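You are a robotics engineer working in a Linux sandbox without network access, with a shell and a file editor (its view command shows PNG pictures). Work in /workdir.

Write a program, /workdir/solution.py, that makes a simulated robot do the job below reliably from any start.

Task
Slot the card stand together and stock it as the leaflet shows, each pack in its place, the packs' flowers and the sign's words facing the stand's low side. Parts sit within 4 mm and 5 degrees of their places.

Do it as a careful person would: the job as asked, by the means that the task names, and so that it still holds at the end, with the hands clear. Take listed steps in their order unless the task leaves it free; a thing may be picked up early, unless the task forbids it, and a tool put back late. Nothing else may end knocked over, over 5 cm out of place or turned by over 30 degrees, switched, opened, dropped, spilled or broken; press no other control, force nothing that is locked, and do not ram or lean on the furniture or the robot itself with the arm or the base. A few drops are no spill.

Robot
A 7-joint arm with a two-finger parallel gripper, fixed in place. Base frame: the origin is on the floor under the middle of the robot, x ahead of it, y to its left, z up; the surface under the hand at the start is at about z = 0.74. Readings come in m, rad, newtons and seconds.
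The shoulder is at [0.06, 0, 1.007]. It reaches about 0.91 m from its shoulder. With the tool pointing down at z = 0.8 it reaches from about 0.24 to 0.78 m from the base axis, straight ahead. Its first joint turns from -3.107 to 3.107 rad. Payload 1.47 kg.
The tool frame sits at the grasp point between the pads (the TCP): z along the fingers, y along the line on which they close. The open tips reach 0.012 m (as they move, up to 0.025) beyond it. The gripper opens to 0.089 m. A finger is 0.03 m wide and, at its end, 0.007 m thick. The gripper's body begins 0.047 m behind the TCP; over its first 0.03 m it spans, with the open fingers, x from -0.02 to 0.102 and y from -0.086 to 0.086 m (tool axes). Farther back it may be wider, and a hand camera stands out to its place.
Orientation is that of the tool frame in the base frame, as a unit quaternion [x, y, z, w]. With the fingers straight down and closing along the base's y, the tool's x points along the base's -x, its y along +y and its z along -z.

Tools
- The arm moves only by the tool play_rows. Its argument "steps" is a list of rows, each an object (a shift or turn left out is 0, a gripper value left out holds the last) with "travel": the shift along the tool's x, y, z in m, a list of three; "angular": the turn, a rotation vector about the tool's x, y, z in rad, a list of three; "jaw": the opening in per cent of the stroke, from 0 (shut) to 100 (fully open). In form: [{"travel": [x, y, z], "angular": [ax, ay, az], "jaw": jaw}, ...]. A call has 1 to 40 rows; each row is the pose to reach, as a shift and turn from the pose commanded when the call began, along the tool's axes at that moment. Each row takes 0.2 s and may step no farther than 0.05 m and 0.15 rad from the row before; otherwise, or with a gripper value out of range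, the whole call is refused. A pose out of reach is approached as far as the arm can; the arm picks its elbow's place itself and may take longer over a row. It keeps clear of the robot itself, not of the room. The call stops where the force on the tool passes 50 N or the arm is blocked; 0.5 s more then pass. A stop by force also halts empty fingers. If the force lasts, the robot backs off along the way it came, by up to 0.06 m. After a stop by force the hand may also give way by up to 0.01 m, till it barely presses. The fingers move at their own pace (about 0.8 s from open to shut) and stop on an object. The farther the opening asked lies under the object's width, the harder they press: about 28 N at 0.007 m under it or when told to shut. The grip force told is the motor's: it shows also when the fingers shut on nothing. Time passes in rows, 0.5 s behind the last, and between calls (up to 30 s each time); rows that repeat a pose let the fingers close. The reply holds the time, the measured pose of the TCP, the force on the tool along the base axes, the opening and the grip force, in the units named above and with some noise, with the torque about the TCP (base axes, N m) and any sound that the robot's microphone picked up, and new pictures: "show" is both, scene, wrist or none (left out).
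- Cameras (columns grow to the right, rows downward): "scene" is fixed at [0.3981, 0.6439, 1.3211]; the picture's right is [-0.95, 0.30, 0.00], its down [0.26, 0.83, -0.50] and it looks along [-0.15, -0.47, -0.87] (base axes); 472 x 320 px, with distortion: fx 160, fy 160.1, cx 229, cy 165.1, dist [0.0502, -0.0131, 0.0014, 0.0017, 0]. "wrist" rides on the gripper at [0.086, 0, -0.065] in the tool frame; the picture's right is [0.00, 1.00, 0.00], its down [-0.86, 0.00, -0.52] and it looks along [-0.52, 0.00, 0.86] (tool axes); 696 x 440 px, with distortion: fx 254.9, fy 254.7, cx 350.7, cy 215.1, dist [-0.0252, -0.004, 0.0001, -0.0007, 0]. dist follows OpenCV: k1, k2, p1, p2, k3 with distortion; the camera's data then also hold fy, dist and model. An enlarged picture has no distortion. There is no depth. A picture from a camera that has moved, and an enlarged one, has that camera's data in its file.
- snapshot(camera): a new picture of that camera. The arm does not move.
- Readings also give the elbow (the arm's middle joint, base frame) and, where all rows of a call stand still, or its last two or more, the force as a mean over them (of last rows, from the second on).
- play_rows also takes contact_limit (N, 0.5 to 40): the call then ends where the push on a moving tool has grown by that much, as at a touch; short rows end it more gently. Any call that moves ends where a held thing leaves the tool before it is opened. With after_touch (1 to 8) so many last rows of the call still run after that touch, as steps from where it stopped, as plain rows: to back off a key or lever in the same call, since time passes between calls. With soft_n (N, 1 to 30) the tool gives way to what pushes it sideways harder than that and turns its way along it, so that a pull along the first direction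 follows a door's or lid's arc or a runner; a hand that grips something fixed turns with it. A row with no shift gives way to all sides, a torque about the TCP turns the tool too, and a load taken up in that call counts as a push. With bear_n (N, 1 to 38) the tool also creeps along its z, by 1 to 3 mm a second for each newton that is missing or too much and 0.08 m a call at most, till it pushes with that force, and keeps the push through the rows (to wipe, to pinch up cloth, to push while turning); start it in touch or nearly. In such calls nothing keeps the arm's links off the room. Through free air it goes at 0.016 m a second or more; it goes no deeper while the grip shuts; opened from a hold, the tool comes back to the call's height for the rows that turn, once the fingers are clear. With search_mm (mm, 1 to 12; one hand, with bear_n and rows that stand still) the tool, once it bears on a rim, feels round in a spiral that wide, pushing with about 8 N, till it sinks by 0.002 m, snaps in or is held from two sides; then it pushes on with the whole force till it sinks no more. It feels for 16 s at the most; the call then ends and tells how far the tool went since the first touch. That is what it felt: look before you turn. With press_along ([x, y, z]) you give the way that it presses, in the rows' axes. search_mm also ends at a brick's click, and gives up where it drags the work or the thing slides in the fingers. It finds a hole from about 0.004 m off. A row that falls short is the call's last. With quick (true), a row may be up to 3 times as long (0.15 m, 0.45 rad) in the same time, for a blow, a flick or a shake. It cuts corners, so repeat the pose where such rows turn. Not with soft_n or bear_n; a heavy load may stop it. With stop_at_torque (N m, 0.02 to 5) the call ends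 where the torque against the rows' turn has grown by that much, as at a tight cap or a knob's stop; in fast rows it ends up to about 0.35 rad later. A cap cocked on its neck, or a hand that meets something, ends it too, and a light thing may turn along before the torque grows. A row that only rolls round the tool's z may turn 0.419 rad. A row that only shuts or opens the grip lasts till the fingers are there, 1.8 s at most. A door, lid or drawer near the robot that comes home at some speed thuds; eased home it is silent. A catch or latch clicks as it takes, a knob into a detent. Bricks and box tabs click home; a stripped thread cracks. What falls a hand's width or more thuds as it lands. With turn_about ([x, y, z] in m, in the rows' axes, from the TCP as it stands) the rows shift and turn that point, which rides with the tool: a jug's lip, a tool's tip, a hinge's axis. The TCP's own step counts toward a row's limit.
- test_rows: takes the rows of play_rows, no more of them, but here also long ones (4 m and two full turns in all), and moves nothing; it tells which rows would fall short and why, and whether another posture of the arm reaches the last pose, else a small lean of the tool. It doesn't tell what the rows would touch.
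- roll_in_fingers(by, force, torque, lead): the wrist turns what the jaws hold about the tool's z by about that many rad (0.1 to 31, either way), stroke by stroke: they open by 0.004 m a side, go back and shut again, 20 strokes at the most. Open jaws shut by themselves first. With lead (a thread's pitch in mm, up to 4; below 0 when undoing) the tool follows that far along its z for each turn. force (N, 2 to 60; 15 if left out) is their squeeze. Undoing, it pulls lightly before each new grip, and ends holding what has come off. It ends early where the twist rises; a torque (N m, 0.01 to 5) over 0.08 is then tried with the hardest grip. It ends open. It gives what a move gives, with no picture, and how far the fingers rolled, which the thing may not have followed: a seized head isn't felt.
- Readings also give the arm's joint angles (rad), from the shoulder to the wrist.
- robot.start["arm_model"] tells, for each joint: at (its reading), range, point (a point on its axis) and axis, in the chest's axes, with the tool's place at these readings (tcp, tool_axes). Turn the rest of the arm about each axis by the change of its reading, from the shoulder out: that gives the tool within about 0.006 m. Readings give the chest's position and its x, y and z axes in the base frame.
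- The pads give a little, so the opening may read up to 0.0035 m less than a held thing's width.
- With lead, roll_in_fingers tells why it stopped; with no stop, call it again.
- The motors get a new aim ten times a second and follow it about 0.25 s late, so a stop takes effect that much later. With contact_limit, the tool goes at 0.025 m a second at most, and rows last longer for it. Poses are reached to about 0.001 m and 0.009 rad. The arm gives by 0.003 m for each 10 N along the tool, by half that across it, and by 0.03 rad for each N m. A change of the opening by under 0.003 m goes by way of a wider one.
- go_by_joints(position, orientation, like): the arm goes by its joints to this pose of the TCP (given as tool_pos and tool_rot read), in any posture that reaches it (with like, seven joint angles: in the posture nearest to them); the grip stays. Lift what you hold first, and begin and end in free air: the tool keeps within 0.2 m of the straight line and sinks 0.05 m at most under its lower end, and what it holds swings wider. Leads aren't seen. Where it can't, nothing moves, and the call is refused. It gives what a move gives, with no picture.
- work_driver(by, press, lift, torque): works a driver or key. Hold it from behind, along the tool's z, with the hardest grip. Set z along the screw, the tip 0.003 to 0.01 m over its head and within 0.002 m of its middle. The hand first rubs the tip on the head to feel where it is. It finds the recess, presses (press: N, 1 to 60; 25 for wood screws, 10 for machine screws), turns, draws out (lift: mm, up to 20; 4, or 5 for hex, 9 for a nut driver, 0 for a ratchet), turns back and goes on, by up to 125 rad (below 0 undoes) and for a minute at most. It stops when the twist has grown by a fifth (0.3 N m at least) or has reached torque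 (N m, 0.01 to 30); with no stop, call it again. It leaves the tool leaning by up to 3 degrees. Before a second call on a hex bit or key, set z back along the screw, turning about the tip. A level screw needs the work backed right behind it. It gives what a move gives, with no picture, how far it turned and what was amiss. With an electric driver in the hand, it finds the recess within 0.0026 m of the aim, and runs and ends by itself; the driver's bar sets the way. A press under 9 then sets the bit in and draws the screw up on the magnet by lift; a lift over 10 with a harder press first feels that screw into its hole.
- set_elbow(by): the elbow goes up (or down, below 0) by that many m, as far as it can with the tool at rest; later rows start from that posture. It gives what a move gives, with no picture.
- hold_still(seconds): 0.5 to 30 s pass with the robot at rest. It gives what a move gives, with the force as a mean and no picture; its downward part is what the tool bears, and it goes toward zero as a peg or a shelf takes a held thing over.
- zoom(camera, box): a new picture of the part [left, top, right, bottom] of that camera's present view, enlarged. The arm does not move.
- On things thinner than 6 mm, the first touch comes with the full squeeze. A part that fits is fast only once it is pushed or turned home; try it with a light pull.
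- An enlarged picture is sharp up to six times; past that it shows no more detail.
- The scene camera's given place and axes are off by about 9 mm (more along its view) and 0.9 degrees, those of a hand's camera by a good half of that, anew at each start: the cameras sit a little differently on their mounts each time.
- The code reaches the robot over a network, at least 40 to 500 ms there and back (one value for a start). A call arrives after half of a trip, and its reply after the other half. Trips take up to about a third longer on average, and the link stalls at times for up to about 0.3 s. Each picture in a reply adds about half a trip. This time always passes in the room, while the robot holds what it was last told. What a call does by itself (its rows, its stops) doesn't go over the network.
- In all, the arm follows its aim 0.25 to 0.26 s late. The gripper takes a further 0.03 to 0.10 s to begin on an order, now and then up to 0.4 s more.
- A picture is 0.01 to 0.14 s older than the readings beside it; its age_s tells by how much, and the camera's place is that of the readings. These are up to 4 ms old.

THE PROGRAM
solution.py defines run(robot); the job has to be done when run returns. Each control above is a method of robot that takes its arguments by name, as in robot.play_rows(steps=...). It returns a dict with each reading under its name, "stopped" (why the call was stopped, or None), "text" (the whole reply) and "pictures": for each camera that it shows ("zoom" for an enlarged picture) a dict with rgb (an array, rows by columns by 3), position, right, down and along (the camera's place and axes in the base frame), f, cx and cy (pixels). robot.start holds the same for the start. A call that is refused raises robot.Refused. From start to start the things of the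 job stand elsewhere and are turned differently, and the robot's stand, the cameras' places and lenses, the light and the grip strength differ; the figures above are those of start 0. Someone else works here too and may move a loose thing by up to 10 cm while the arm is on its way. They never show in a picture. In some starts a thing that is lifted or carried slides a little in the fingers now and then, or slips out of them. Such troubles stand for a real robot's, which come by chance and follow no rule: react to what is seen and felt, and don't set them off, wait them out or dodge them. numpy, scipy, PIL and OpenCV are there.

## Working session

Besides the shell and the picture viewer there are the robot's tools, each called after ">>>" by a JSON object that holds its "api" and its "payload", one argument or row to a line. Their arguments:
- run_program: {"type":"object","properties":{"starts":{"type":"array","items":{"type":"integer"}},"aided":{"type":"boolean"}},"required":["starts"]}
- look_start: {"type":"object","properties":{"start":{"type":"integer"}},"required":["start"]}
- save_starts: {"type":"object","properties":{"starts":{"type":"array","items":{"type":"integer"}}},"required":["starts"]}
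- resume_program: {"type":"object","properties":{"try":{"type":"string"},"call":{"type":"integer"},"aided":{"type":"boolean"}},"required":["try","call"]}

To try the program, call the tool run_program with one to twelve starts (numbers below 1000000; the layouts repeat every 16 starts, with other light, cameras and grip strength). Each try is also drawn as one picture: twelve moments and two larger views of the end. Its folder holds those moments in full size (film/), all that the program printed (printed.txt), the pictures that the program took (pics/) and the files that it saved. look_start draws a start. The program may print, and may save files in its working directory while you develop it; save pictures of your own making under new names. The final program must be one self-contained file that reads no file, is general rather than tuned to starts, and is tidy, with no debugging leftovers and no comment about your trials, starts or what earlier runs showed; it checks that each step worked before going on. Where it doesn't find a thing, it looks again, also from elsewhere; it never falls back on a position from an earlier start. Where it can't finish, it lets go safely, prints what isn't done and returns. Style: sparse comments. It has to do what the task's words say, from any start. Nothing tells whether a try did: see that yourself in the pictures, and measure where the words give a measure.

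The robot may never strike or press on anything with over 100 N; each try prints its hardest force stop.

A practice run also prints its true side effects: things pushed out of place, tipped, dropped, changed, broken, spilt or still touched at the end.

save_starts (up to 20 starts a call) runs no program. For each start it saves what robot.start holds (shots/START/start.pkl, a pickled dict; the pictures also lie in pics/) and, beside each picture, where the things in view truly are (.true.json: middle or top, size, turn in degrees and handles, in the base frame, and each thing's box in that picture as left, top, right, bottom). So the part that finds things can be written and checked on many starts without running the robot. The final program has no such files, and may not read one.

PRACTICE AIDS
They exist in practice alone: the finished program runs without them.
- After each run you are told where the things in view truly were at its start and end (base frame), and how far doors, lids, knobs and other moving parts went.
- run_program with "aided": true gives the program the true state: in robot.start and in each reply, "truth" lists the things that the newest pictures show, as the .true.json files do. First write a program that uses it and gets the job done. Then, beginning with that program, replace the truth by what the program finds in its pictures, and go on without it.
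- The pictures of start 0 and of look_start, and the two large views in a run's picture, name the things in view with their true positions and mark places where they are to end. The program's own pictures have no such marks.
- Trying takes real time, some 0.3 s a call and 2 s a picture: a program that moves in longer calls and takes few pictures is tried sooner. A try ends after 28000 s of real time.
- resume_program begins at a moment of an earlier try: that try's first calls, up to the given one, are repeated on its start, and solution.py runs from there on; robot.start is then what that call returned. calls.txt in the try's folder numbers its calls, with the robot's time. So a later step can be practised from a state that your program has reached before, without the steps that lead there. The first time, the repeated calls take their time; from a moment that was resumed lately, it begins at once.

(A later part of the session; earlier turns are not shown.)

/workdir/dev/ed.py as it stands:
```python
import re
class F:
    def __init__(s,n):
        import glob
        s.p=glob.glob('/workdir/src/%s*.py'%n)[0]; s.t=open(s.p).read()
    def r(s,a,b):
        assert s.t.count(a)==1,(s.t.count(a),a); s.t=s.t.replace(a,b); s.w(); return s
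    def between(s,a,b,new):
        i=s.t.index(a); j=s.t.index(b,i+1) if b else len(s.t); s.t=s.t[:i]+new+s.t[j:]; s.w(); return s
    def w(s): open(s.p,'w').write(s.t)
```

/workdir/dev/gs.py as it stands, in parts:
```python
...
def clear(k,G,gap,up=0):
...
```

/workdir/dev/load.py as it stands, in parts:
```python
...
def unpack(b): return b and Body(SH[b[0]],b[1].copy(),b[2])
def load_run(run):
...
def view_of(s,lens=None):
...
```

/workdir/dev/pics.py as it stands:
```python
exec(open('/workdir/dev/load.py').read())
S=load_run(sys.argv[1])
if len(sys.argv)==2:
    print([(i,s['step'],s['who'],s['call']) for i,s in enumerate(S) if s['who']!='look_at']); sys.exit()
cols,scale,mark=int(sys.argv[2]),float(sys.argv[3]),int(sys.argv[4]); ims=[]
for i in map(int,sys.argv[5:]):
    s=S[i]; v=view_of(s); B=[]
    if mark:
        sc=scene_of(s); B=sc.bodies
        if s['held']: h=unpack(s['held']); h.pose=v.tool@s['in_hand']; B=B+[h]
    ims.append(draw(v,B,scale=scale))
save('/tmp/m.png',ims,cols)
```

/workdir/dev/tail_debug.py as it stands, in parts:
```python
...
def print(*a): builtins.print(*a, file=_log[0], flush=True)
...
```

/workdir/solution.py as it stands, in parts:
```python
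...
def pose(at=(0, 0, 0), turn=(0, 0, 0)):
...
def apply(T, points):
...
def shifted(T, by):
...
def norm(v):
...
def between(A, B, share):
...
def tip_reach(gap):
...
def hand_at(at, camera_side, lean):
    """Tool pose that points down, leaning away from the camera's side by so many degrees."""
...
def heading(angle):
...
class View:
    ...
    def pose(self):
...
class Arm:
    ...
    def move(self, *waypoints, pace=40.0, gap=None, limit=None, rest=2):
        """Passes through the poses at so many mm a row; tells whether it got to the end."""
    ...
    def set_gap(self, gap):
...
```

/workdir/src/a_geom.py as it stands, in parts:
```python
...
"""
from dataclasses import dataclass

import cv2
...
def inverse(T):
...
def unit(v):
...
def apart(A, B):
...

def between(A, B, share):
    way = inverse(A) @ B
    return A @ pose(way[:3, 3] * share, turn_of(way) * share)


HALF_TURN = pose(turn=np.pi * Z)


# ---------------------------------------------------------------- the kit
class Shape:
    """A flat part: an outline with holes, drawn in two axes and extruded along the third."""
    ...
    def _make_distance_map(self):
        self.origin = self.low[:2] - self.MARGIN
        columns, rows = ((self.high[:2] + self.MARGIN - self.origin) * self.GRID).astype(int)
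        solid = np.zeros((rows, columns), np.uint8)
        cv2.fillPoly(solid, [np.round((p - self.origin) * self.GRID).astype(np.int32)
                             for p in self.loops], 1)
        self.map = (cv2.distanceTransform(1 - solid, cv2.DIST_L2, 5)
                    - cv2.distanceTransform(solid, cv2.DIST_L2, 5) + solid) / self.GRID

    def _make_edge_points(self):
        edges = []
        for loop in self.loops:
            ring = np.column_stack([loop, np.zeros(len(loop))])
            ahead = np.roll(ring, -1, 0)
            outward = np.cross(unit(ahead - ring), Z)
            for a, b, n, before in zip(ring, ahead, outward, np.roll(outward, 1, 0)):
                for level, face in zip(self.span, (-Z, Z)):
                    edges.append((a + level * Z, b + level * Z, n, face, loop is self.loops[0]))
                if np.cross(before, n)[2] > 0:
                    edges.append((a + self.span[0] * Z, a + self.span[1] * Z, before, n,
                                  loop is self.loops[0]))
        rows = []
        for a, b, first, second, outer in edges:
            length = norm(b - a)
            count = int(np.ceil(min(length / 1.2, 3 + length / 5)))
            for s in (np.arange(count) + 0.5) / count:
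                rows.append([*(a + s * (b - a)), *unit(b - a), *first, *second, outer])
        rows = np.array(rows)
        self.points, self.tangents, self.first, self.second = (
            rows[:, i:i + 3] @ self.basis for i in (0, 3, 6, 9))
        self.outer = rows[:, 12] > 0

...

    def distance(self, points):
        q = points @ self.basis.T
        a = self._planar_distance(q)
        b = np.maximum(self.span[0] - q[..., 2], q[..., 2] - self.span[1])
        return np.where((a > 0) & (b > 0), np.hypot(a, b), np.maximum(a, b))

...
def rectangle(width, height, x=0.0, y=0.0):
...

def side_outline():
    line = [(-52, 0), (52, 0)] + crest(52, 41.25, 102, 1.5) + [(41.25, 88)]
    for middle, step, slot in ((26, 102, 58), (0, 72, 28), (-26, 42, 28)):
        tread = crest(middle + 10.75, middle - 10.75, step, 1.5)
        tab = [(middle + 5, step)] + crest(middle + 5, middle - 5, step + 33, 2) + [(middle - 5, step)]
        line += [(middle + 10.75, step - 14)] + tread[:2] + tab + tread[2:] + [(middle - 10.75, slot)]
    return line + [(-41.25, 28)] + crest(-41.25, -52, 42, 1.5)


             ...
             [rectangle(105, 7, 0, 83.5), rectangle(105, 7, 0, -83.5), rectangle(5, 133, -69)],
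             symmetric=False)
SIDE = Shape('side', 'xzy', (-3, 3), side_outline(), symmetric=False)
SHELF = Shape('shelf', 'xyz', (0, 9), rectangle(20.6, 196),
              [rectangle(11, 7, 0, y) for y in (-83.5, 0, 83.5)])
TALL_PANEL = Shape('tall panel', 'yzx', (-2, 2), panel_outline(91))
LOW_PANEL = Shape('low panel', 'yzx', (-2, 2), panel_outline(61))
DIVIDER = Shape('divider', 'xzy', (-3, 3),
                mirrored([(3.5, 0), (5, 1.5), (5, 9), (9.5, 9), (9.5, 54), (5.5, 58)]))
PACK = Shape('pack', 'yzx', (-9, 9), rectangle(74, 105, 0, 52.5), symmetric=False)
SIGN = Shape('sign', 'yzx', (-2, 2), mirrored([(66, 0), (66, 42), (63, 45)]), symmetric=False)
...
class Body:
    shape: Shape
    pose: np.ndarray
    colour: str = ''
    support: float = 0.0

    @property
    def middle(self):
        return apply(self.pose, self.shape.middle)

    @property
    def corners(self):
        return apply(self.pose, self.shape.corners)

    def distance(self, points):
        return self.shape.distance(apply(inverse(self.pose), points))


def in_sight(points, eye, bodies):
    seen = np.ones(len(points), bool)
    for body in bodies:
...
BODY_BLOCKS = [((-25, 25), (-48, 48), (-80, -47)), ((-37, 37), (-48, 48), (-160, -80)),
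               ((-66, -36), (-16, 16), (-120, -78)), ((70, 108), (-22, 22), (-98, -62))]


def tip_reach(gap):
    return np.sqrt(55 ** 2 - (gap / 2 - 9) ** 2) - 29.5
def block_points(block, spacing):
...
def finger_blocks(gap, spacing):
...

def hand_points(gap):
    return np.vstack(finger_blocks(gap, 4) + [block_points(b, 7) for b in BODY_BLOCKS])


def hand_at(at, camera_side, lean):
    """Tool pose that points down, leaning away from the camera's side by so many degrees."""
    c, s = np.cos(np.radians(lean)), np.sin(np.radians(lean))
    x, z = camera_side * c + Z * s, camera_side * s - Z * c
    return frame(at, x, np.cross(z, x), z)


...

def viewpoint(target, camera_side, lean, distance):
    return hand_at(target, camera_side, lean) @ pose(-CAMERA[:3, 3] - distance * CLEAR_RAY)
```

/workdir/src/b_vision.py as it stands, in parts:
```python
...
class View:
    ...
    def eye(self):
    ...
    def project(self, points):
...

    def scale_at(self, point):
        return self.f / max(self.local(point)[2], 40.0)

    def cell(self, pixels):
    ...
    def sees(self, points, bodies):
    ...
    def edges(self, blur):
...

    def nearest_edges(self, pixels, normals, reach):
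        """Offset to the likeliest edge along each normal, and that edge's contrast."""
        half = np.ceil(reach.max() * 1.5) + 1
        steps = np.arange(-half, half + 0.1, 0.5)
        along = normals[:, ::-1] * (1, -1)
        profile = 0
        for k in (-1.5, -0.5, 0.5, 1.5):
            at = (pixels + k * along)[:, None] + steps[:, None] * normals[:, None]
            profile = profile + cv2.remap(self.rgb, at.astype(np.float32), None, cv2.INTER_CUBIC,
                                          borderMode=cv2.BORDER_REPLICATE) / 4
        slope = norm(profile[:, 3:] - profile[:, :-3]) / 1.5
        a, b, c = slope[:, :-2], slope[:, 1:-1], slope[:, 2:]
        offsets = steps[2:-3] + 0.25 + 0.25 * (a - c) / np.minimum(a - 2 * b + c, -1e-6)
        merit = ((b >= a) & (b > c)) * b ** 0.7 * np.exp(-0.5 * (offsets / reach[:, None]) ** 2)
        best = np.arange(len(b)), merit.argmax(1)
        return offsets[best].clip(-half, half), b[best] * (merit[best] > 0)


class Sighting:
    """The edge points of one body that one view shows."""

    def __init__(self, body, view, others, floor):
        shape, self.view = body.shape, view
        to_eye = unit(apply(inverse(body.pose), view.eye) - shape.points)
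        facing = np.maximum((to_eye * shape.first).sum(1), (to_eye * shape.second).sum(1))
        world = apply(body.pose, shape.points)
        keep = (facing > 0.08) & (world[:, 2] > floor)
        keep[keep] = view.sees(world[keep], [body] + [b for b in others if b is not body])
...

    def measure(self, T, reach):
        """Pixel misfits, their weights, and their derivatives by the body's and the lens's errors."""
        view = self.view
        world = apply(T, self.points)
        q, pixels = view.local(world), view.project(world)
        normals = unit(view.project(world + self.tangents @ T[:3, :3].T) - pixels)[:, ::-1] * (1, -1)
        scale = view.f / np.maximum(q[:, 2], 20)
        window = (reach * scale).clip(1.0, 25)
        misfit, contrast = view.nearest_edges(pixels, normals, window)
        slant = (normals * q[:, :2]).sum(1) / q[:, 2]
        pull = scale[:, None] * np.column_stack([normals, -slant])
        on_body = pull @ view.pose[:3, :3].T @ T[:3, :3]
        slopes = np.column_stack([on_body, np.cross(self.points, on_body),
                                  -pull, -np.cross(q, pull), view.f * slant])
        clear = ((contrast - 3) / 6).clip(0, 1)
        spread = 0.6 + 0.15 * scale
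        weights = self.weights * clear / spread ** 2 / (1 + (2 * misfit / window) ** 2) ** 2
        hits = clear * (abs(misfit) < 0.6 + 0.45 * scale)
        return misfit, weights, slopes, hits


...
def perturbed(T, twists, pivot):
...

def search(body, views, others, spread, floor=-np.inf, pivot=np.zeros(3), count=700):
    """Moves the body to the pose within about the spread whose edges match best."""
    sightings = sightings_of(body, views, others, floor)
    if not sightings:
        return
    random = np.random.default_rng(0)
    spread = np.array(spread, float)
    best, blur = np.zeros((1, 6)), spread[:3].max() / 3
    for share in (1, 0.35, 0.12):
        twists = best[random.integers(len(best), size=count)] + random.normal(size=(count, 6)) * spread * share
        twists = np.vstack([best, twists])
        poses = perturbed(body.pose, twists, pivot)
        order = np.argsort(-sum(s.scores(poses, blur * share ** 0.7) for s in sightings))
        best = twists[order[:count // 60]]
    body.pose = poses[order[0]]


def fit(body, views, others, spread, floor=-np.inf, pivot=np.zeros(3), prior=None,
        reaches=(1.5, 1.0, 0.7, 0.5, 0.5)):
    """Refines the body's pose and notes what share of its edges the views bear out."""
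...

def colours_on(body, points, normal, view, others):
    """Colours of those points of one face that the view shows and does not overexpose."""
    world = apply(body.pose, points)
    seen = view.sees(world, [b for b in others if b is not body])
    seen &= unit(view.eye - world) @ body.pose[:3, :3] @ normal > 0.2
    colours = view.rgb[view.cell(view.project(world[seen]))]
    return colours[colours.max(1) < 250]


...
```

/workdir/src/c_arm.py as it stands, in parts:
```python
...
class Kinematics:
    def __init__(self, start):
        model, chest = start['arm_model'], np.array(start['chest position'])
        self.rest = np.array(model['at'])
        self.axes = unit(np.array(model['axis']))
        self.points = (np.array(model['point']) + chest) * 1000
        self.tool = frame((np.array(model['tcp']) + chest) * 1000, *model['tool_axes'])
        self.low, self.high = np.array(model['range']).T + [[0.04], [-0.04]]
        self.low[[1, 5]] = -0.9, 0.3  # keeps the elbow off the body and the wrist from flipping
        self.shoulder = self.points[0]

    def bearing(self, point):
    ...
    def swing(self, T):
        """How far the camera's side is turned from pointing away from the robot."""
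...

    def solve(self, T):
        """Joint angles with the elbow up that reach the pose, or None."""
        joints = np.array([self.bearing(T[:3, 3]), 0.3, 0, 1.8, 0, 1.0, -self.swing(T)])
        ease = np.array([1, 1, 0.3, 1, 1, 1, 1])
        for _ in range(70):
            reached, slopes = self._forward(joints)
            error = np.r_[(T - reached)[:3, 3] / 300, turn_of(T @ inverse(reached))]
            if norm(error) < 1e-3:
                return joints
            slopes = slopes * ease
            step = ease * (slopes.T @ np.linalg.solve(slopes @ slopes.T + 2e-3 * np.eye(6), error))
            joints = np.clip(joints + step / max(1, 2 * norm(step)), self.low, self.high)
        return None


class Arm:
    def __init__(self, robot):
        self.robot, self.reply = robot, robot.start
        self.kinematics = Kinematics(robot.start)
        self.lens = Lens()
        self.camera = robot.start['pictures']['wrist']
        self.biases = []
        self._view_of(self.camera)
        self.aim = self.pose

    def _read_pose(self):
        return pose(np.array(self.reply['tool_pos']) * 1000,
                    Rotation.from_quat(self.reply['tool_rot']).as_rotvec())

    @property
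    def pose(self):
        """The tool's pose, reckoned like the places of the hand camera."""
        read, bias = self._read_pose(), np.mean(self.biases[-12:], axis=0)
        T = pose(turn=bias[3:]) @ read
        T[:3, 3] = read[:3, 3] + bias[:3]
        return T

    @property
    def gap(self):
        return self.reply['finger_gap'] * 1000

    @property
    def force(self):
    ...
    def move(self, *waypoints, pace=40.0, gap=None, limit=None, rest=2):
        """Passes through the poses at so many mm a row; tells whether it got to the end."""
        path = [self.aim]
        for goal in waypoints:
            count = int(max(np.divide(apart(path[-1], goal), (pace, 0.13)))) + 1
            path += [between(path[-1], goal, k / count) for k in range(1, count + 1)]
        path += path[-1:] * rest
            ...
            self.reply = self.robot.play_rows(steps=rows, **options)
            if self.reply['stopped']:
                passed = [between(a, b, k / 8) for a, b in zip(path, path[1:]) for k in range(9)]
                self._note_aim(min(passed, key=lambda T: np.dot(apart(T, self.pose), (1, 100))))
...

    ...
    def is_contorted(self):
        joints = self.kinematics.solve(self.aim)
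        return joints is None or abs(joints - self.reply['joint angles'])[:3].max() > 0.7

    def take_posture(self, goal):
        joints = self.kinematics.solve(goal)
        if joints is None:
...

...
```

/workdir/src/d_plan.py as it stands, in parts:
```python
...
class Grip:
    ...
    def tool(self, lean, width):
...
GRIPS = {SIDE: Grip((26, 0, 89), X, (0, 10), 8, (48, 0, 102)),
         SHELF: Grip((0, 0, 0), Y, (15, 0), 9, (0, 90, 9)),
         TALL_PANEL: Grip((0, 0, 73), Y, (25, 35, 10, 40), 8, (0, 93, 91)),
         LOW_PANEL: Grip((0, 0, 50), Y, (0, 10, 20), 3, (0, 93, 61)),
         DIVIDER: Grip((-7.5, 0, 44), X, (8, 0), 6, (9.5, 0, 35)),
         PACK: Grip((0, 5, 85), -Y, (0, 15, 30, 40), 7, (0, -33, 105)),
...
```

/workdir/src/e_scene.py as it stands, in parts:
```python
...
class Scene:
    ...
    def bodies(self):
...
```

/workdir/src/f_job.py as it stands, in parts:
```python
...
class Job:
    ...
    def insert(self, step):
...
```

View /tmp/m.png

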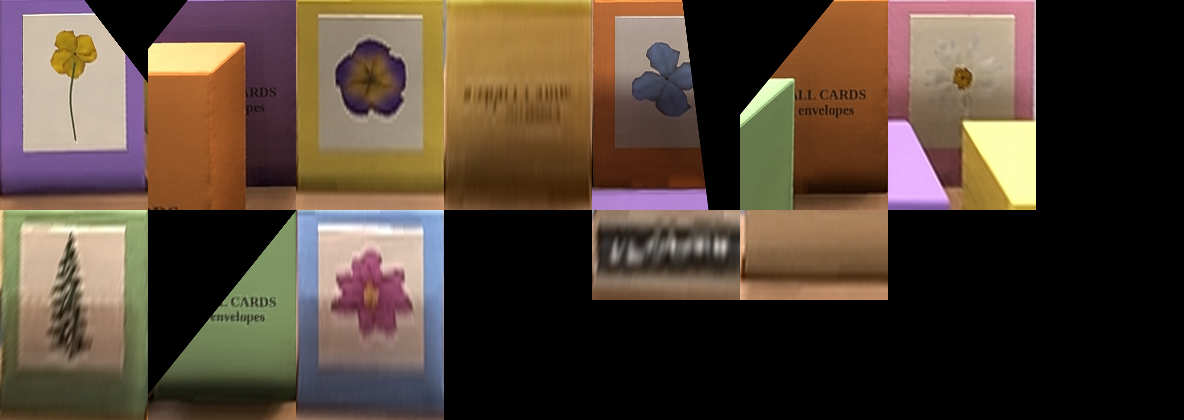

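```bash
cd /workdir && cat > dev/slip.py <<'E'
exec(open('/workdir/dev/load.py').read())
for run in sys.argv[1:]:
    S=load_run(run); ref=None
    for i,s in enumerate(S):
        if s['who']!='close_up': continue
        v=view_of(s); h=unpack(s['held']); axis=GRIPS[h.shape].axis
        if S[i-1]['who']=='pick':
            h.pose=v.tool@s['in_hand']
            fit(h,[v],[],(1,1,1,.003,.003,.01),pivot=np.array(GRIPS[h.shape].corner,float))
            sg=Sighting(h,v,[],-1e9); rel=inverse(v.tool)@h.pose
            m0,w0,_,h0=sg.measure(h.pose,0.5); cross=abs(sg.tangents@axis)>.9; good=h0>0.9
            print('\n',s['step'],i,(good&cross).sum(),'/',cross.sum(),(good&~cross).sum(),'/',(~cross).sum(),end=': ')
        else:
            sg.view=v
            m,w,sl,hh=sg.measure(v.tool@rel,0.5); d=m-m0; ok=good&(w>0)
            c=ok&cross; 
            side=np.sign(sg.points@axis); out=d/(sl[:,:3]@axis+1e-9)
            L=[np.median(out[ok&~cross&(side==k)]) for k in(1,-1)]
            print('[%.2f w%.1f%%]'%((abs(d[c])<1.5).sum()/max(1,(good&cross).sum()),100*(L[0]-L[1])/(h.shape.size@axis)),end=' ')
E
python3 dev/slip.py 012_start0 012_start6 012_start10 2>/dev/null; python3 dev/pics.py 012_start0 5 .55 1 18 34 58 84 94 21 37 61 87 97
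```

```text
 left side 18 16 / 17 11 / 12: [1.00 w-0.4%] [0.94 w-3.4%] 
 right side 26 17 / 17 8 / 10: [0.82 w-0.6%] [0.94 w-0.8%] 
 front shelf 34 24 / 26 14 / 18: [0.83 w-0.1%] [0.75 w-0.1%] 
 middle shelf 42 25 / 26 18 / 18: [0.64 w-0.5%] [0.68 w-0.1%] 
 back shelf 50 24 / 26 15 / 18: [0.79 w-0.0%] [0.79 w0.6%] 
 front tall panel 58 5 / 8 16 / 16: [1.00 w0.2%] [0.80 w-0.1%] 
 middle tall panel 66 5 / 8 16 / 16: [1.00 w0.1%] [1.00 w0.4%] [1.00 w0.3%] 
 back tall panel 76 4 / 8 16 / 16: [1.00 w2.0%] [1.00 w0.1%] 
 low panel 84 0 / 4 14 / 14: [0.00 w0.1%] [0.00 w0.2%] [0.00 w0.1%] 
 front divider 94 8 / 9 26 / 27: [0.62 w-1.4%] [0.00 wnan%] 
 middle divider 102 11 / 11 26 / 27: [0.64 w0.1%] [0.73 wnan%] 
 back divider 110 11 / 11 27 / 27: [0.55 w-0.7%] [0.27 wnan%] [0.00 wnan%] 
 left side 18 10 / 14 22 / 22: [1.00 w-3.0%] [1.00 w-1.7%] 
 right side 26 10 / 13 18 / 18: [0.80 w-0.6%] [0.80 w1.5%] 
 front shelf 34 14 / 20 18 / 19: [0.79 w0.1%] [0.71 w0.1%] 
 middle shelf 42 14 / 20 18 / 19: [0.00 w-3.1%] [0.00 w-2.9%] 
 back shelf 50 14 / 20 16 / 19: [0.86 w0.2%] [0.71 w0.4%] 
 front tall panel 58 4 / 8 16 / 16: [1.00 w-0.5%] [1.00 w-0.4%] 
 middle tall panel 66 4 / 8 16 / 16: [1.00 w-0.5%] [1.00 w1.4%] 
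 back tall panel 74 4 / 4 8 / 8: [1.00 w0.1%] [1.00 w1.1%] 
 low panel 82 1 / 4 6 / 6: [1.00 w-0.3%] [0.00 w0.1%] 
 front divider 90 6 / 8 25 / 27: [1.00 w-1.2%] [0.17 wnan%] 
 middle divider 98 5 / 8 26 / 27: [0.60 w-0.6%] [0.00 wnan%] 
 back divider 106 5 / 7 24 / 27: [1.00 w-0.2%] [0.00 w-1.4%] 
 left side 18 4 / 15 15 / 15: [0.00 w-11.9%] [0.00 w-8.9%] 
 right side 26 7 / 13 9 / 12: [1.00 w-0.8%] [1.00 w-1.0%] 
 front shelf 34 11 / 26 16 / 22: [1.00 w0.5%] [0.82 w-0.8%] [0.00 w1.5%] [0.00 w4.9%] [0.00 w1.0%] [0.00 w1.4%] [0.18 w0.9%] 
```

View /tmp/m.png

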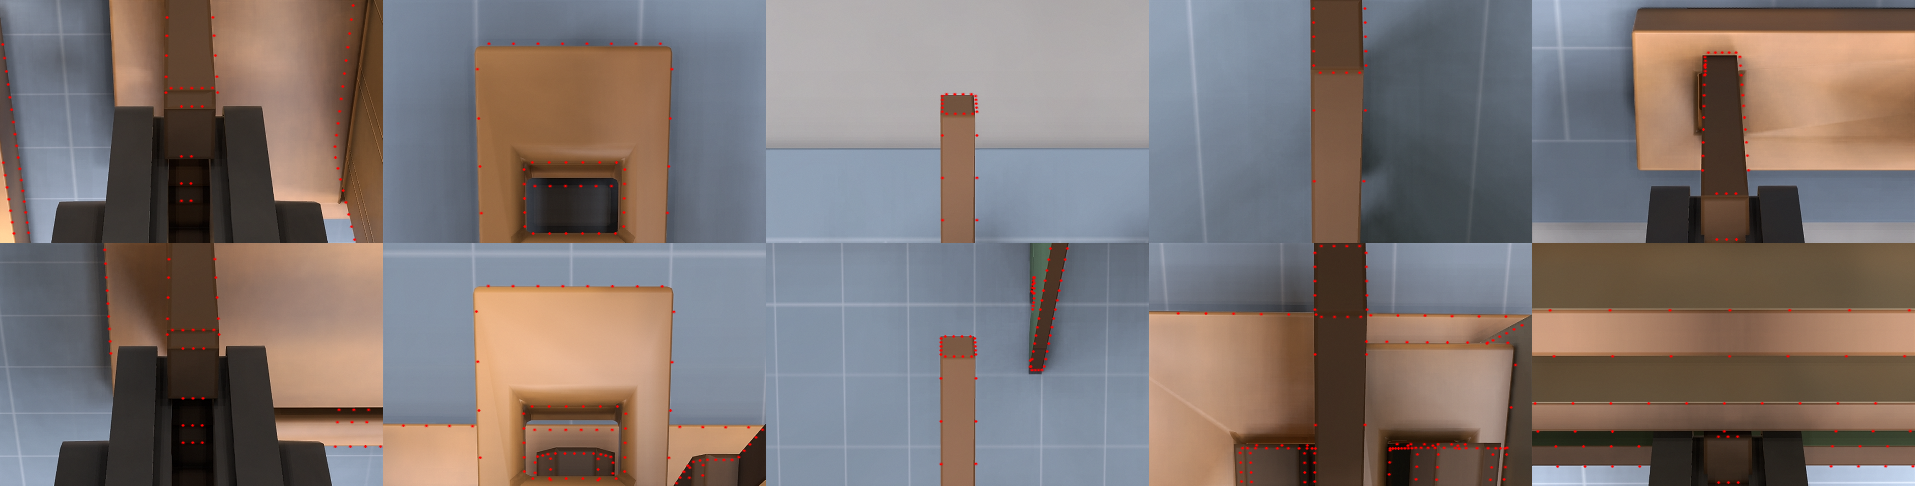

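```bash
cd /workdir && grep -B4 -A7 SLIP runs/012_start6/log.txt | cut -c1-140; grep -h TRUE runs/011_start6/log.txt runs/011_start0/log.txt | awk -F'[][]' '{split($2,a," "); if (a[3]<-2||$3>2) print}'; for s in 0 6; do grep -E '^[a-z]+ [a-z]|down|seated' runs/012_start$s/log.txt | sed -n '/front tall/,$p' | cut -c1-90; done
```

```text
middle shelf 189.6 [0.576, -0.141, 0.154, 2.342, 0.236, 0.962, -1.763]
  look 0.94 [0.16 0.11 0.03] [ 0.02 -0.02 -0.06]
  gap 20.7 [ 0.4 -0.9 -0.8] [-0.66  0.65 -0.92] [-0.17  0.1   0.07]
    TRUE stand shelf [ 0.48 -0.24  0.42] 0
    TRUE SLIP stand shelf [ 0.01 -0.54 -7.09] 6
  held 0.56 [ 0.02 -0.02 -0.04] [-0.04 -0.    0.03] | slid 0.89 [-0.04 -0.22  0.14] [-6.69 -0.02 -0.37]
  foot 0.94 [-0.27 -0.23 -0.37] [ 0.   -0.    0.06]
    TRUE stand shelf [ 0.56 -0.1   0.13] 1
  held 0.92 [ 0.03 -0.06 -0.03] [-0.01 -0.06  0.01] | slid 0.92 [ 0.02 -0.14 -0.14] [ 0.17 -0.08 -0.  ]
  foot 0.95 [-0.11  0.06 -0.21] [0.01 0.   0.01]
  down [0.39 0.1  0.05] [-0.11 -0.01  0.1 ] [-1.3 -1.1  3.9] None
  foot 0.95 [0.35 0.29 0.51] [ 0.   -0.   -0.03]
    TRUE stepped side [ 0.2   0.12 -2.63] 2
    TRUE stepped side [ 0.86  0.03 -2.79] 2
    TRUE stepped side [ 0.61  0.18 -2.08] 2
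    TRUE stepped side [ 1.02 -0.04 -2.11] 1
    TRUE stepped side [ 0.89  0.02 -2.22] 1
    TRUE stand shelf [-0.51  0.85 -7.1 ] 4
    TRUE tall panel [ 0.28  0.31 -2.01] 0
    TRUE low panel [-0.34 -0.05 -0.76] 3
    TRUE low panel [ 0.38 -0.04 -0.81] 3
front tall panel 258.7 [0.476, -0.176, 0.119, 2.199, 0.211, 1.162, -1.855]
  down [ 0.7  -0.14  0.28] [-0.11  0.03  0.1 ] [-0.3 -2.   5.8] None
  seated 0.97 [-0.59 -0.07  0.07] [0.07 0.4  0.12]
middle tall panel 295.1 [0.4, -0.264, 0.178, 2.405, 0.251, 1.049, -1.913]
  down [ 0.42  0.53 33.1 ] [-0.01 -0.08 -0.07] [-0.4 -0.8  1.3] stopped in row 17:
  down [ 0.71 -0.17 -0.05] [-0.03 -0.08  0.06] [-0.8 -1.2  5. ] None
  seated 0.95 [-0.23  0.27  0.1 ] [0.19 0.12 0.19]
back tall panel 335.5 [0.269, -0.22, 0.307, 2.269, 0.265, 1.136, -1.899]
  down [ 0.75 -0.16  0.06] [ 0.01 -0.05  0.22] [-1.3 -0.9  5.2] None
  seated 0.97 [-0.6  -0.    0.02] [0.03 0.18 0.24]
low panel 367.6 [0.134, -0.162, 0.44, 2.119, 0.262, 1.216, -1.881]
  down [ 0.97  0.34 12.3 ] [ 0.07 -2.41  0.22] [-1.2 -1.4  2.9] None
  down [0.28 0.34 9.53] [ 0.06 -2.56 -0.17] [-0.2  0.5 -0.7] None
  seated 0.91 [-2.06 -0.93 -1.03] [0.73 1.88 0.64]
front divider 403.0 [0.225, -0.353, 0.335, 2.508, 0.325, 1.038, -1.991]
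  down [ 0.89 -0.25  1.14] [0.06 0.08 0.26] [ 0.  -1.   2.4] stopped in row 13:
  seated 0.93 [ 0.27 -0.74  0.28] [-0.58 -0.03  0.13]
middle divider 437.6 [0.478, -0.147, 0.028, 2.321, 0.068, 0.803, -0.321]
  down [ 0.46 -0.48  0.73] [-0.   -0.04 -0.02] [-0.9 -1.5  5.1] None
  seated 0.95 [ 0.3  -0.92  0.88] [-0.33  0.01  0.13]
back divider 467.2 [0.435, -0.099, 0.084, 2.183, 0.068, 0.888, -0.298]
  down [ 0.37 -0.55  1.53] [-0.38 -0.07 -0.27] [-2.5 -1.1  6.2] None
  down [0.68 0.08 1.11] [ 0.16 -0.16  0.25] [-0.6 -1.3  7.7] None
  seated 0.91 [-0.21 -0.69  0.59] [-0.67  0.17  0.05]
pink pack 501.5 [0.415, -0.038, 0.115, 2.035, 0.054, 0.979, -0.279]
front tall panel 254.8 [0.374, -0.031, 0.349, 2.046, 0.208, 1.148, -1.717]
  down [ 0.71  0.38 -0.2 ] [ 0.02 -0.   -0.05] [-1.5 -1.5  5.6] None
  seated 0.95 [ 0.26 -0.02  0.1 ] [-0.13 -0.18  0.08]
middle tall panel 291.1 [0.314, -0.126, 0.405, 2.264, 0.258, 1.019, -1.78]
  down [ 0.29 -0.36  0.01] [ 0.06  0.   -0.22] [-1.8 -1.   5.8] None
  seated 0.94 [ 0.64 -0.28  0.1 ] [ 0.06 -0.48  0.07]
back tall panel 326.7 [0.216, -0.066, 0.503, 2.114, 0.225, 1.11, -1.74]
  down [ 0.55 -0.21  0.3 ] [ 0.1   0.02 -0.13] [-1.4 -1.6  4.9] None
  seated 0.94 [ 0.09 -1.09 -0.98] [0.25 0.63 0.18]
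low panel 358.7 [0.096, 0.009, 0.634, 1.955, 0.178, 1.196, -1.691]
  down [ 0.6  -0.8  10.05] [ 0.   -2.49  0.02] [ 0.2 -0.2 -1. ] None
  seated 0.92 [-1.37 -0.93 -0.92] [0.46 1.86 0.42]
front divider 390.4 [0.199, -0.202, 0.51, 2.368, 0.328, 0.995, -1.843]
  down [0.83 0.01 1.  ] [ 0.25 -0.23 -0.04] [-0.5 -0.8  7.6] None
  seated 0.93 [-0.03 -1.31  1.24] [-0.11  0.48  0.2 ]
middle divider 425.1 [0.642, -0.016, -0.005, 2.18, 0.04, 0.806, -0.176]
  down [ 0.82 -0.03  0.57] [ 0.02 -0.12  0.09] [-2.5 -1.2  6.1] None
  seated 0.94 [ 0.71 -0.47  0.14] [-0.64 -0.02  0.26]
back divider 454.3 [0.574, 0.037, 0.073, 2.03, 0.031, 0.906, -0.157]
  down [0.59 0.37 0.82] [ 0.1  -0.26  0.11] [-0.6 -1.   5. ] None
  seated 0.92 [ 0.09 -0.16  0.37] [-0.68  0.31 -0.03]
pink pack 483.7 [0.595, 0.093, 0.063, 1.874, 0.012, 1.002, -0.131]
```

```bash
cd /workdir && cat > dev/tail_stand.py <<'E'


np.set_printoptions(precision=1, suppress=True, linewidth=200)
def run(robot):
    arm = Arm(robot)
    f = [t for t in robot.start['truth'] if 'low panel' in t['name']][0]
    c = np.array(f['centre']) * 1000; yaw = np.radians(f['yaw']) + np.pi / 2
    if heading(yaw) @ c < 0: yaw += np.pi
    foot = pose(c, yaw * Z) @ pose((-13, -280, -31.5))
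    def go(T, gap=None):
        z = 1120
        arm.move(shifted(arm.aim, 30 * Z), pace=5, rest=0)
        up = lambda T: shifted(T, (z - T[2, 3]) * Z)
        arm.move(shifted(arm.aim, 70 * Z), up(between(arm.aim, T, 0.5)), up(T), shifted(T, 70 * Z), gap=gap)
    def grasp(P, G, w):
        go(P @ G, w + 14); arm.move(P @ G, pace=4, limit=5); arm.set_gap(0)
    def put(P, G, w, name):
        go(P @ G); arm.move(shifted(P @ G, 8 * Z), pace=10, rest=0); arm.move(shifted(P @ G, -4 * Z), pace=1.5, limit=3)
        arm.set_gap(w + 3); arm.set_gap(w + 14); arm.move(shifted(arm.aim, 60 * Z), pace=8)
        r = robot.snapshot(camera='wrist'); r2 = robot.snapshot(camera='scene')
        print([(t['name'], apply(inverse(foot), np.array(t['centre']) * 1000), t['tilt']) for t in r['truth'] + r2['truth'] if name in t['name'] and norm(np.array(t['centre'])[:2] * 1000 - P[:2, 3]) < 130][:1])
    G = lambda tip, side, lean, w: hand_at(tip, side, lean) @ pose(-tip_reach(w) * Z)
    g = G((0, 0, 73), Y, 10, 4); grasp(foot @ pose((50, 280, 1.5)), g, 4); put(foot @ pose((110, 0, 0)), g, 4, 'tall')
    g = G((-7, 0, 44), X, 0, 6); grasp(foot @ pose((-131, -150, 1.5)), g, 6); put(foot @ pose((-50, -150, 0)), g, 6, 'divider')
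    g = G((0, -70, 35), Y, 45, 4); grasp(foot @ pose((13, 280, 1.5)), g, 4); put(foot @ pose((-125, 20, 100), -np.pi / 2 * X), g, 4, 'low')
    g = G((0, 40, 28), -Y, 45, 4); grasp(foot @ pose((-78.5, -340, 1)), g, 4); put(foot @ pose((-40, -290, 66), np.pi / 2 * X), g, 4, 'sign')
E
cat src/[a-e]_*.py dev/tail_stand.py > solution.py; python3 -c "exec(open('solution.py').read())"
```

```text
(no output)
```

>>> {"api": "run_program", "payload": {
  "starts": [0],
  "aided": true
}}

```text
start 0: the program ran to its end; ended at 127 s after 53 calls; force stops 0; side effects: none; picture: runs/014_start0/film.png
truly, at the start (base frame, m): stepped side middle [0.571, 0.313, 0.819], turned 45.0 degrees; stepped side middle [0.603, 0.281, 0.819], turned -135.0 degrees; low panel middle [0.226, 0.58, 0.782], turned -45.0 degrees; tall panel middle [0.252, 0.606, 0.797], turned -45.0 degrees; tall panel middle [0.279, 0.632, 0.797], turned -45.0 degrees; tall panel middle [0.305, 0.658, 0.797], turned -45.0 degrees; stand shelf middle [0.189, 0.542, 0.761], turned -44.0 degrees; divider middle [0.429, 0.174, 0.782], turned 45.0 degrees; stand shelf middle [0.156, 0.51, 0.761], turned -47.0 degrees; divider middle [0.46, 0.142, 0.782], turned 45.0 degrees; stand shelf middle [0.124, 0.477, 0.761], turned -44.0 degrees; divider middle [0.492, 0.11, 0.782], turned 45.0 degrees; pink card pack middle [0.721, 0.159, 0.804], turned -45.0 degrees; green card pack middle [0.692, 0.265, 0.804], turned -45.0 degrees; yellow card pack middle [0.682, 0.12, 0.804], turned -45.0 degrees; blue card pack middle [0.759, 0.198, 0.804], turned -45.0 degrees
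truly, at the end (base frame, m): stepped side middle [0.571, 0.313, 0.819], turned 45.0 degrees; stepped side middle [0.603, 0.281, 0.819], turned -135.0 degrees; low panel middle [0.292, 0.321, 0.849], turned 132.0 degrees; tall panel middle [0.494, 0.452, 0.794], turned -45.0 degrees; tall panel middle [0.279, 0.632, 0.797], turned -45.0 degrees; tall panel middle [0.305, 0.658, 0.797], turned -45.0 degrees; stand shelf middle [0.189, 0.542, 0.761], turned -44.0 degrees; divider middle [0.487, 0.232, 0.778], turned 45.0 degrees; stand shelf middle [0.156, 0.51, 0.761], turned -47.0 degrees; divider middle [0.46, 0.142, 0.782], turned 45.0 degrees; stand shelf middle [0.124, 0.477, 0.761], turned -44.0 degrees; divider middle [0.492, 0.11, 0.782], turned 45.0 degrees; pink card pack middle [0.721, 0.159, 0.804], turned -45.0 degrees; green card pack middle [0.692, 0.265, 0.804], turned -45.0 degrees; yellow card pack middle [0.682, 0.12, 0.804], turned -45.0 degrees; blue card pack middle [0.759, 0.198, 0.804], turned -45.0 degrees
[('tall panel', array([112. ,  -0. ,  43.5]), 0)]
[('divider', array([ -48.5, -150.6,   27.5]), 0)]
[('low panel', array([-123.5,   50.2,   98.5]), 90)]
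[]
```

```bash
cd /workdir && python3 -c "
import cv2; im=cv2.imread('runs/014_start0/film.png'); cv2.imwrite('/tmp/m.png',im[600:])"
```

```text
(no output)
```

View /tmp/m.png

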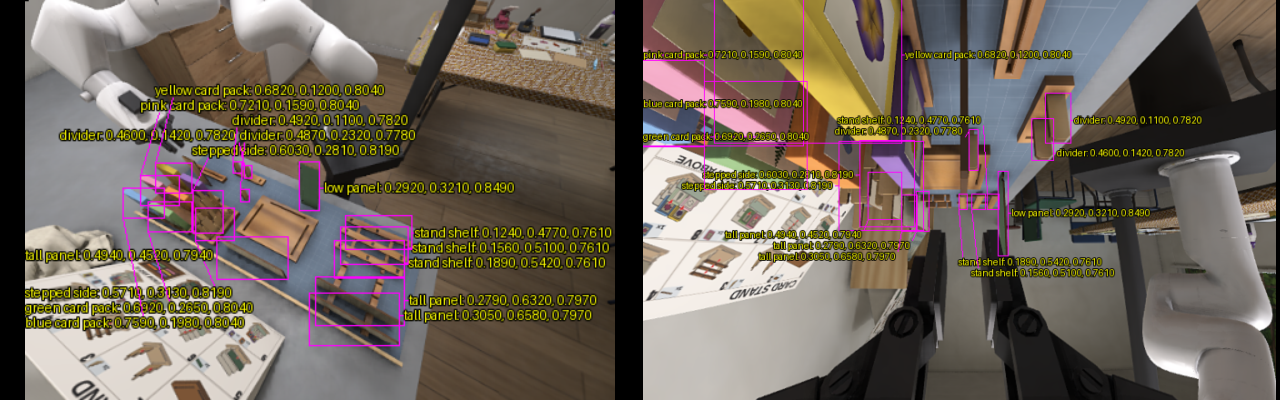

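```bash
cd /workdir && cp -r src /tmp/src_old && python3 - <<'E'
import sys; sys.path.insert(0,'dev')
from ed import F
a=F('a')
a.r("from dataclasses import dataclass\n","from copy import copy\nfrom dataclasses import dataclass, replace\nfrom functools import lru_cache\nfrom itertools import islice, product\n")
a.r("""def between(A, B, share):""","""def angle_between(a, b):
    return np.arccos(np.clip(a @ b, -1, 1))


def turning(a, b):
    \"\"\"The shortest turn that takes one direction to the other.\"\"\"
    axis = np.cross(a, b)
    return pose(turn=unit(axis if norm(axis) > 1e-6 else np.cross(a, (1, 1e-3, 0))) * angle_between(a, b))


def between(A, B, share):""")
a.r("HALF_TURN = pose(turn=np.pi * Z)\n","HALF_TURN = pose(turn=np.pi * Z)\nFLIPS = [pose(), HALF_TURN, pose(turn=np.pi * X), pose(turn=np.pi * Y)]\n")
a.r("""+ solid) / self.GRID
""","""+ solid) / self.GRID
        balance = np.argwhere(solid).mean(0)[::-1] / self.GRID + self.origin
        self.centroid = np.append(balance, np.mean(self.span)) @ self.basis
""")
a.r("""        rows = []
        for a, b, first""","""        self.long_edges = np.array([e[:2] for e in edges if norm(e[1] - e[0]) > 25]) @ self.basis
        rows = []
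        for a, b, first""")
a.r("""def side_outline():""","""def slab(length, width, top, bottom=0, x=0, y=0):
    return Shape('fixture', 'xyz', (bottom, top), rectangle(length, width, x, y))


def side_outline():""")
a.r("""symmetric=False)


@dataclass(eq=False)""","""symmetric=False)

PANEL_RACK = [slab(38, 16, 18, y=y) for y in (-50, 50)]
RACKS = {PACK: [slab(55, 95, 15)], TALL_PANEL: PANEL_RACK, SIDE: [slab(124, 46, 18.5)],
         SHELF: [slab(46, 10, 6, y=y) for y in (-50, 50)], LOW_PANEL: PANEL_RACK,
         SIGN: [slab(24, 148, 13)], DIVIDER: [slab(28, 45, 11)]}


@dataclass(eq=False)""")
a.r("""    support: float = 0.0
""","""    support: float = 0.0
    riders: tuple = ()
""")
a.r("""        return self.shape.distance(apply(inverse(self.pose), points))
""","""        return self.shape.distance(apply(inverse(self.pose), points))

    def flipped(self, flip):
        return replace(self, pose=self.pose @ pose(self.shape.middle) @ flip @ pose(-self.shape.middle))
""")
a.r("""    def distance(self, points):
        return self.shape.dist""","""    @property
    def points(self):
        return apply(self.pose, self.shape.points)

    def distance(self, points):
        return self.shape.dist""")
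a.r("""((70, 108), (-22, 22), (-98, -62))]
""","""((70, 108), (-22, 22), (-98, -62))]
WRIST_BLOCK = ((-48, 48), (-48, 48), (-300, -160))
PAD = np.array([(x, 0, z) for x in np.arange(-15, 16) for z in np.arange(-30, 1) if abs(x) <= 12 - z], float)
""")
a.between("def hand_points(gap):","def hand_at","""@lru_cache(maxsize=64)
def hand_points(gap):
    return np.vstack(finger_blocks(gap, 4) + [block_points(b, 7) for b in BODY_BLOCKS]
                     + [block_points(WRIST_BLOCK, 14)])


""")
a.r("0.0])\n\n\n\n\ndef viewpoint","0.0])\n\n\ndef viewpoint")

b=F('b')
b.r("""    def scale_at(self, point):""","""    def lift_to(self, pixels, heights):
        rays = np.insert((pixels - self.centre) / self.f, 2, 1, axis=-1) @ self.pose[:3, :3].T
        return self.eye + rays * ((heights - self.eye[2]) / rays[..., 2])[..., None]

    def scale_at(self, point):""")
b.r("""    def nearest_edges(self""","""    def edge_along(self, pixels, t, blur):
        e = self.edges(blur)[self.cell(pixels)]
        return e[..., 0] * (t[..., 1] ** 2 - t[..., 0] ** 2) - e[..., 1] * 2 * t[..., 0] * t[..., 1]

    def match(self, points, tangents, poses, blur):
        \"\"\"How well the edge points lie on the picture's edges, for each pose.\"\"\"
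        turns = poses[:, :3, :3].transpose(0, 2, 1)
        world = points @ turns + poses[:, None, :3, 3]
        pixels = self.project(world)
        along = unit(self.project(world + tangents @ turns) - pixels)
        return self.edge_along(pixels, along, blur * self.scale_at(world[0].mean(0))).mean(1)

    def without(self, bodies):
        \"\"\"A copy that is blind along the edges of these bodies.\"\"\"
        rest = copy(self)
        rest.free, rest._edges = self.free.copy(), {}
        for body in bodies:
            seen = Sighting(body, self, bodies)
            dashes = seen.points[:, None] + seen.tangents[:, None] * [[-2], [2]]
            cv2.polylines(rest.free, list(np.rint(self.project(apply(body.pose, dashes))).astype(np.int32)),
                          False, 0, 3)
        return rest

    def nearest_edges(self""")
b.between('''    """The edge points of one body that''',"    def measure(",'''    """The edge points of one body, and of those that ride on it, that one view shows."""

    def __init__(self, body, view, others, floor=-np.inf):
        self.view, rows = view, []
        for member in (body, *body.riders):
            shape, world = member.shape, member.points
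            to_eye = unit(apply(inverse(member.pose), view.eye) - shape.points)
            facing = np.maximum((to_eye * shape.first).sum(1), (to_eye * shape.second).sum(1))
            keep = (facing > 0.08) & (world[:, 2] > floor)
            keep[keep] = view.sees(world[keep], [member] + [b for b in others if b is not member])
            into = inverse(body.pose) @ member.pose
            rows.append((apply(into, shape.points[keep]), shape.tangents[keep] @ into[:3, :3].T,
                         np.where(shape.outer[keep], 1.0, 0.15)))
        self.points, self.tangents, self.weights = map(np.concatenate, zip(*rows))

    def scores(self, poses, blur):
        pick = slice(None, None, len(self.points) // 250 + 1)
        return len(self.points) * np.concatenate(
            [self.view.match(self.points[pick], self.tangents[pick], poses[i:i + 2000], blur)
             for i in range(0, len(poses), 2000)])

''')
b.r("""    best, blur = np.zeros((1, 6)), spread[:3].max() / 3
    for share in (1, 0.35, 0.12):
        twists = best[random.integers(len(best), size=count)] + random.normal(size=(count, 6)) * spread * share
""","""    best, blur = np.zeros((1, 6)) if seeds is None else seeds, spread[:3].max() / 3
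    for share in (1, 0.35, 0.12) if seeds is None else (1, 1, 0.35, 0.12):
        twists = best[random.integers(len(best), size=count)] + random.normal(size=(count, 6)) * spread * share
""").r("pivot=np.zeros(3), count=700):","pivot=np.zeros(3), count=700, seeds=None):")
b.r("def colours_on(",'''def lines_in_space(views, heights, longest, within):
    """Straight edges that several views agree on, as pairs of ends, the surest first."""
    detector, found = cv2.createLineSegmentDetector(), []
    shares = np.linspace(0.05, 0.95, 7, dtype=np.float32)[:, None]
    for view in views:
        segments = [detector.detect(view.rgb[..., channel].astype(np.uint8))[0] for channel in (0, 2)]
        a, b = np.concatenate([s for s in segments if s is not None]).reshape(-1, 2, 2).transpose(1, 0, 2)
        strength = view.edge_along(a[:, None] + shares * (b - a)[:, None], unit(b - a)[:, None], 1).mean(1)
        merit = strength * (strength > 0.3) * norm(b - a) * within(view.lift_to((a + b) / 2, heights[0]))
        for k in np.argsort(-merit)[:min(70, (merit > 6).sum())]:
            ends = [view.lift_to(end, heights) for end in (a[k], b[k])]
            i, j = np.nonzero(norm(ends[0][:, None] - ends[1]) < longest)
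            score = np.zeros(len(i))
            for other in sorted(views, key=lambda v: norm(v.eye - ends[0][0]))[:6]:
                if other is not view:
                    p, q = other.project(ends[0])[i, None], other.project(ends[1])[j, None]
                    score += other.edge_along(p + shares * (q - p), unit(q - p), 1).mean(1).clip(0) ** 2
            if len(score) and score.max() > 0.35:
                best = score.argmax()
                found.append((score[best] * merit[k] ** 0.5, ends[0][i[best]], ends[1][j[best]]))
    return [np.array(line[1:]) for line in sorted(found, key=lambda line: -line[0])]


def poses_along(shape, line, views, floor, count):
    """The best matching poses, with scores, that lay one of the shape's edges on the line."""
    poses = []
    for (p, q), edge, order in product((line, line[::-1]), shape.long_edges, (1, -1)):
        a, b = edge[::order]
        if norm(b - a) > 0.8 * norm(q - p):
            twists = np.outer(np.radians(np.arange(0, 360, 6)), np.r_[0, 0, 0, unit(b - a)])
            poses.append(perturbed(pose(p) @ turning(unit(b - a), unit(q - p)) @ pose(-a), twists, a))
    poses = np.concatenate(poses or [np.zeros((0, 4, 4))])
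    poses = poses[(poses[:, 2, :3] @ shape.corners.T).min(1) + poses[:, 2, 3] > floor]
    if not len(poses):
        return []
    pick = np.flatnonzero(shape.outer)[::shape.outer.sum() // 60 + 1]
    scores = sum(view.match(shape.points[pick], shape.tangents[pick], poses, 2.5)
                 for view in sorted(views, key=lambda v: norm(v.eye - line[0]))[:5])
    return [(scores[k], poses[k]) for k in np.argsort(-scores)[:count]]


class Watch:
    """A close-up of a part's corner as it was grasped, which tells later whether it has slid."""

    def __init__(self, body, view, others, axis):
        self.in_hand, self.axis = inverse(view.tool) @ body.pose, axis
        self.sighting = Sighting(body, view, others)
        self.misfit, _, _, hits = self.sighting.measure(body.pose, 0.5)
        self.clear = hits > 0.9
        self.width = body.shape.size @ axis

    def has_slid(self, view, others):
        sighting, T = copy(self.sighting), view.tool @ self.in_hand
        sighting.view = view
        if not self.clear.any():
            return False
        misfit, weights, slopes, _ = sighting.measure(T, 0.5)
        watched = self.clear & view.sees(apply(T, sighting.points), others)
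        drift = (misfit - self.misfit) / norm(slopes[:, :3])
        across = watched & (abs(sighting.tangents @ self.axis) > 0.9)
        if across.sum() > 2 and ((abs(drift) < 0.3) & (weights > 0))[across].mean() < 0.4:
            return True
        outward = drift * np.sign(slopes[:, :3] @ self.axis * (sighting.points @ self.axis))
        flanks = [watched & ~across & (weights > 0) & (side * sighting.points @ self.axis > 0.49 * self.width)
                  for side in (1, -1)]
        return (min(flank.sum() for flank in flanks) > 3
                and abs(sum(np.median(outward[flank]) for flank in flanks)) > 0.17 + 0.007 * self.width)


def colours_on(''')

c=F('c')
c.r("        self.low[[1, 5]] = -0.9, 0.3  # keeps the elbow off the body and the wrist from flipping\n","        self.low[1] = -0.9  # keeps the elbow off the robot's body\n")
c.between("    def solve(self, T):","        for _ in range(70)",'''    def solve(self, T, bent_back=False):
        """Joint angles with the elbow up that reach the pose, or None."""
        joints = np.array([self.bearing(T[:3, 3]), 0.3, 0, 1.8, 0, 1.0, -self.swing(T)])
        ease, low = np.array([1, 1, 0.3, 1, 1, 1, 1]), self.low.copy()
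        if bent_back:
            joints[5] = -0.6
        else:
            low[5] = 0.3
''')
c.r("self.low, self.high)\n        return None\n","""low, self.high)
        return None

    def posture(self, T):
        joints = self.solve(T)
        return self.solve(T, bent_back=True) if joints is None else joints

    def reaches(self, *poses):
        return all(self.posture(T) is not None for T in poses)

    def reaches_easily(self, *poses):
        return all(self.solve(T) is not None for T in poses)
""")
c.r("            if self.reply['stopped']:\n","            if self.reply['stopped'] or np.dot(apart(self.pose, path[len(rows)]), (1, 100)) > 12:\n")
c.r("""        joints = self.kinematics.solve(self.aim)
        return joints is None or abs(joints - self.reply['joint angles'])[:3].max() > 0.7
""","""        joints = self.kinematics.solve(self.aim)
        return joints is None or (abs(joints - self.reply['joint angles']) > [0.7] * 4 + [1.3] * 3).any()
""").r("joints = self.kinematics.solve(goal)","joints = self.kinematics.posture(goal)")
c.r("""    @property
    def force(self):
        return np.array(self.reply['force'])

""","")
E
cat > src/d_plan.py <<'E'


# ---------------------------------------------------------------- the leaflet

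@dataclass
class Grip:
    """How an upright part is held for fitting, in its own axes."""
    tip: tuple
    camera_side: np.ndarray
    leans: tuple
    slack: float
    watched: list

    @property
    def axis(self):
        return abs(np.cross(self.camera_side, Z))

    def mirrored(self):
        flip = np.array([1, -1, 1])
        return replace(self, tip=self.tip * flip, camera_side=self.camera_side * flip, watched=self.watched * flip)

    def tool(self, lean, width):
        return hand_at(self.tip, self.camera_side, lean) @ pose(-tip_reach(width) * Z)


@dataclass
class Step:
    """A part's seat in the stand, and the offsets from it that the part passes on its way in.

    At the height `halt` it is checked for having caught at one end. Where the hand has no room
    to go all the way, it is let go at the height `drop`, bowed forward by `bow` degrees.
    """
    name: str
    shape: Shape
    seat: tuple
    way: list
    colour: str = ''
    halt: float = 0.0
    drop: float = 0.0
    bow: float = 0.0
    part: Body = None
    moves: int = 0

    def seat_on(self, foot):
        return foot.pose @ pose(self.seat + SLOT_FLOOR * Z)


SLOT_FLOOR = 2.5
GRIPS = {SIDE: Grip((26, 0, 89), X, (0, 10), 8, [(50, 0, 102), (52, 0, 0)]),
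         SHELF: Grip((0, 0, 0), Y, (15, 7), 9, [(0, 90, 9)]),
         TALL_PANEL: Grip((0, 0, 73), Y, (25, 35, 10, 40), 8, [(0, 93, 91)]),
         LOW_PANEL: Grip((0, 0, 50), Y, (0, 8), 3, [(0, -90, 61)]),
         DIVIDER: Grip((-7.5, 0, 44), X, (8, 0), 6, [(9.5, 0, 40)]),
         PACK: Grip((0, 5, 80), -Y, (0, 15, 30, 40), 7, [(0, -33, 105)]),
         SIGN: Grip((0, 54, 32), -Y, (40,), 3, [(0, -60, 45)])}
HUES = {'pink': -10, 'green': 80, 'yellow': 49, 'blue': -150, 'purple': -68, 'orange': 33}
TIERS = (('front', 'pink', 'green'), ('middle', 'yellow', 'blue'), ('back', 'purple', 'orange'))


def leaflet():
    steps = [Step(f'{name} side', SIDE, (0, y, 0), [(0, 0, 21)])
             for name, y in (('left', 83.5), ('right', -83.5))]
    tiers = [(name, colours, 26 * i - 26, 30 * i + 42) for i, (name, *colours) in enumerate(TIERS)]
    steps += [Step(f'{name} shelf', SHELF, (x, 0, z), [(0, 0, 38)], halt=28) for name, _, x, z in tiers]
    for name, _, x, z in tiers:
        way = [(2, 0, 28)] if name == 'back' else [(-2.5, 0, 57), (0.7, 0, 50), (0.7, 0, 28)]
        steps.append(Step(f'{name} tall panel', TALL_PANEL, (x + 13, 0, z - 23.3), way + [(0, 0, 20)]))
    steps.append(Step('low panel', LOW_PANEL, (-39, 0, 18.7), [(-2, 0, 28), (0, 0, 20)], drop=10, bow=2.5))
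    steps += [Step(f'{name} divider', DIVIDER, (x, 0, z + 0.5), [(-2, 0, 50), (0, 0, 36), (0, 0, 14)])
              for name, _, x, z in tiers]
    for _, colours, x, z in tiers:
        steps += [Step(f'{colour} pack', PACK, (x, 41.75 * side, z + 9),
                       [(-2.5, 2.5 * side, 42), (0, -0.8 * side, 34)], colour)
                  for colour, side in zip(colours, (1, -1))]
    return steps + [Step('sign', SIGN, (-69, 0, 0), [(0, 0, 21)], drop=10, bow=3.5)]
E
python3 - <<'E'
import cv2
im=cv2.imread('/workdir/start0/pics/000_wrist.png'); print(im.shape)
E
ls /workdir /workdir/start0 /workdir/start0/pics; grep -o '"[a-z_]*":' start0/pics/000_scene.json | sort -u | tr '\n' ' '
```

```text
(440, 696, 3)
/workdir:
d0
dev
pics
runs
shots
solution.py
src
start0

/workdir/start0:
pics

/workdir/start0/pics:
000_scene.json
000_scene.png
000_wrist.json
000_wrist.png
"age_s": "along": "cx": "cy": "dist": "down": "f": "fy": "model": "position": "right": 
```

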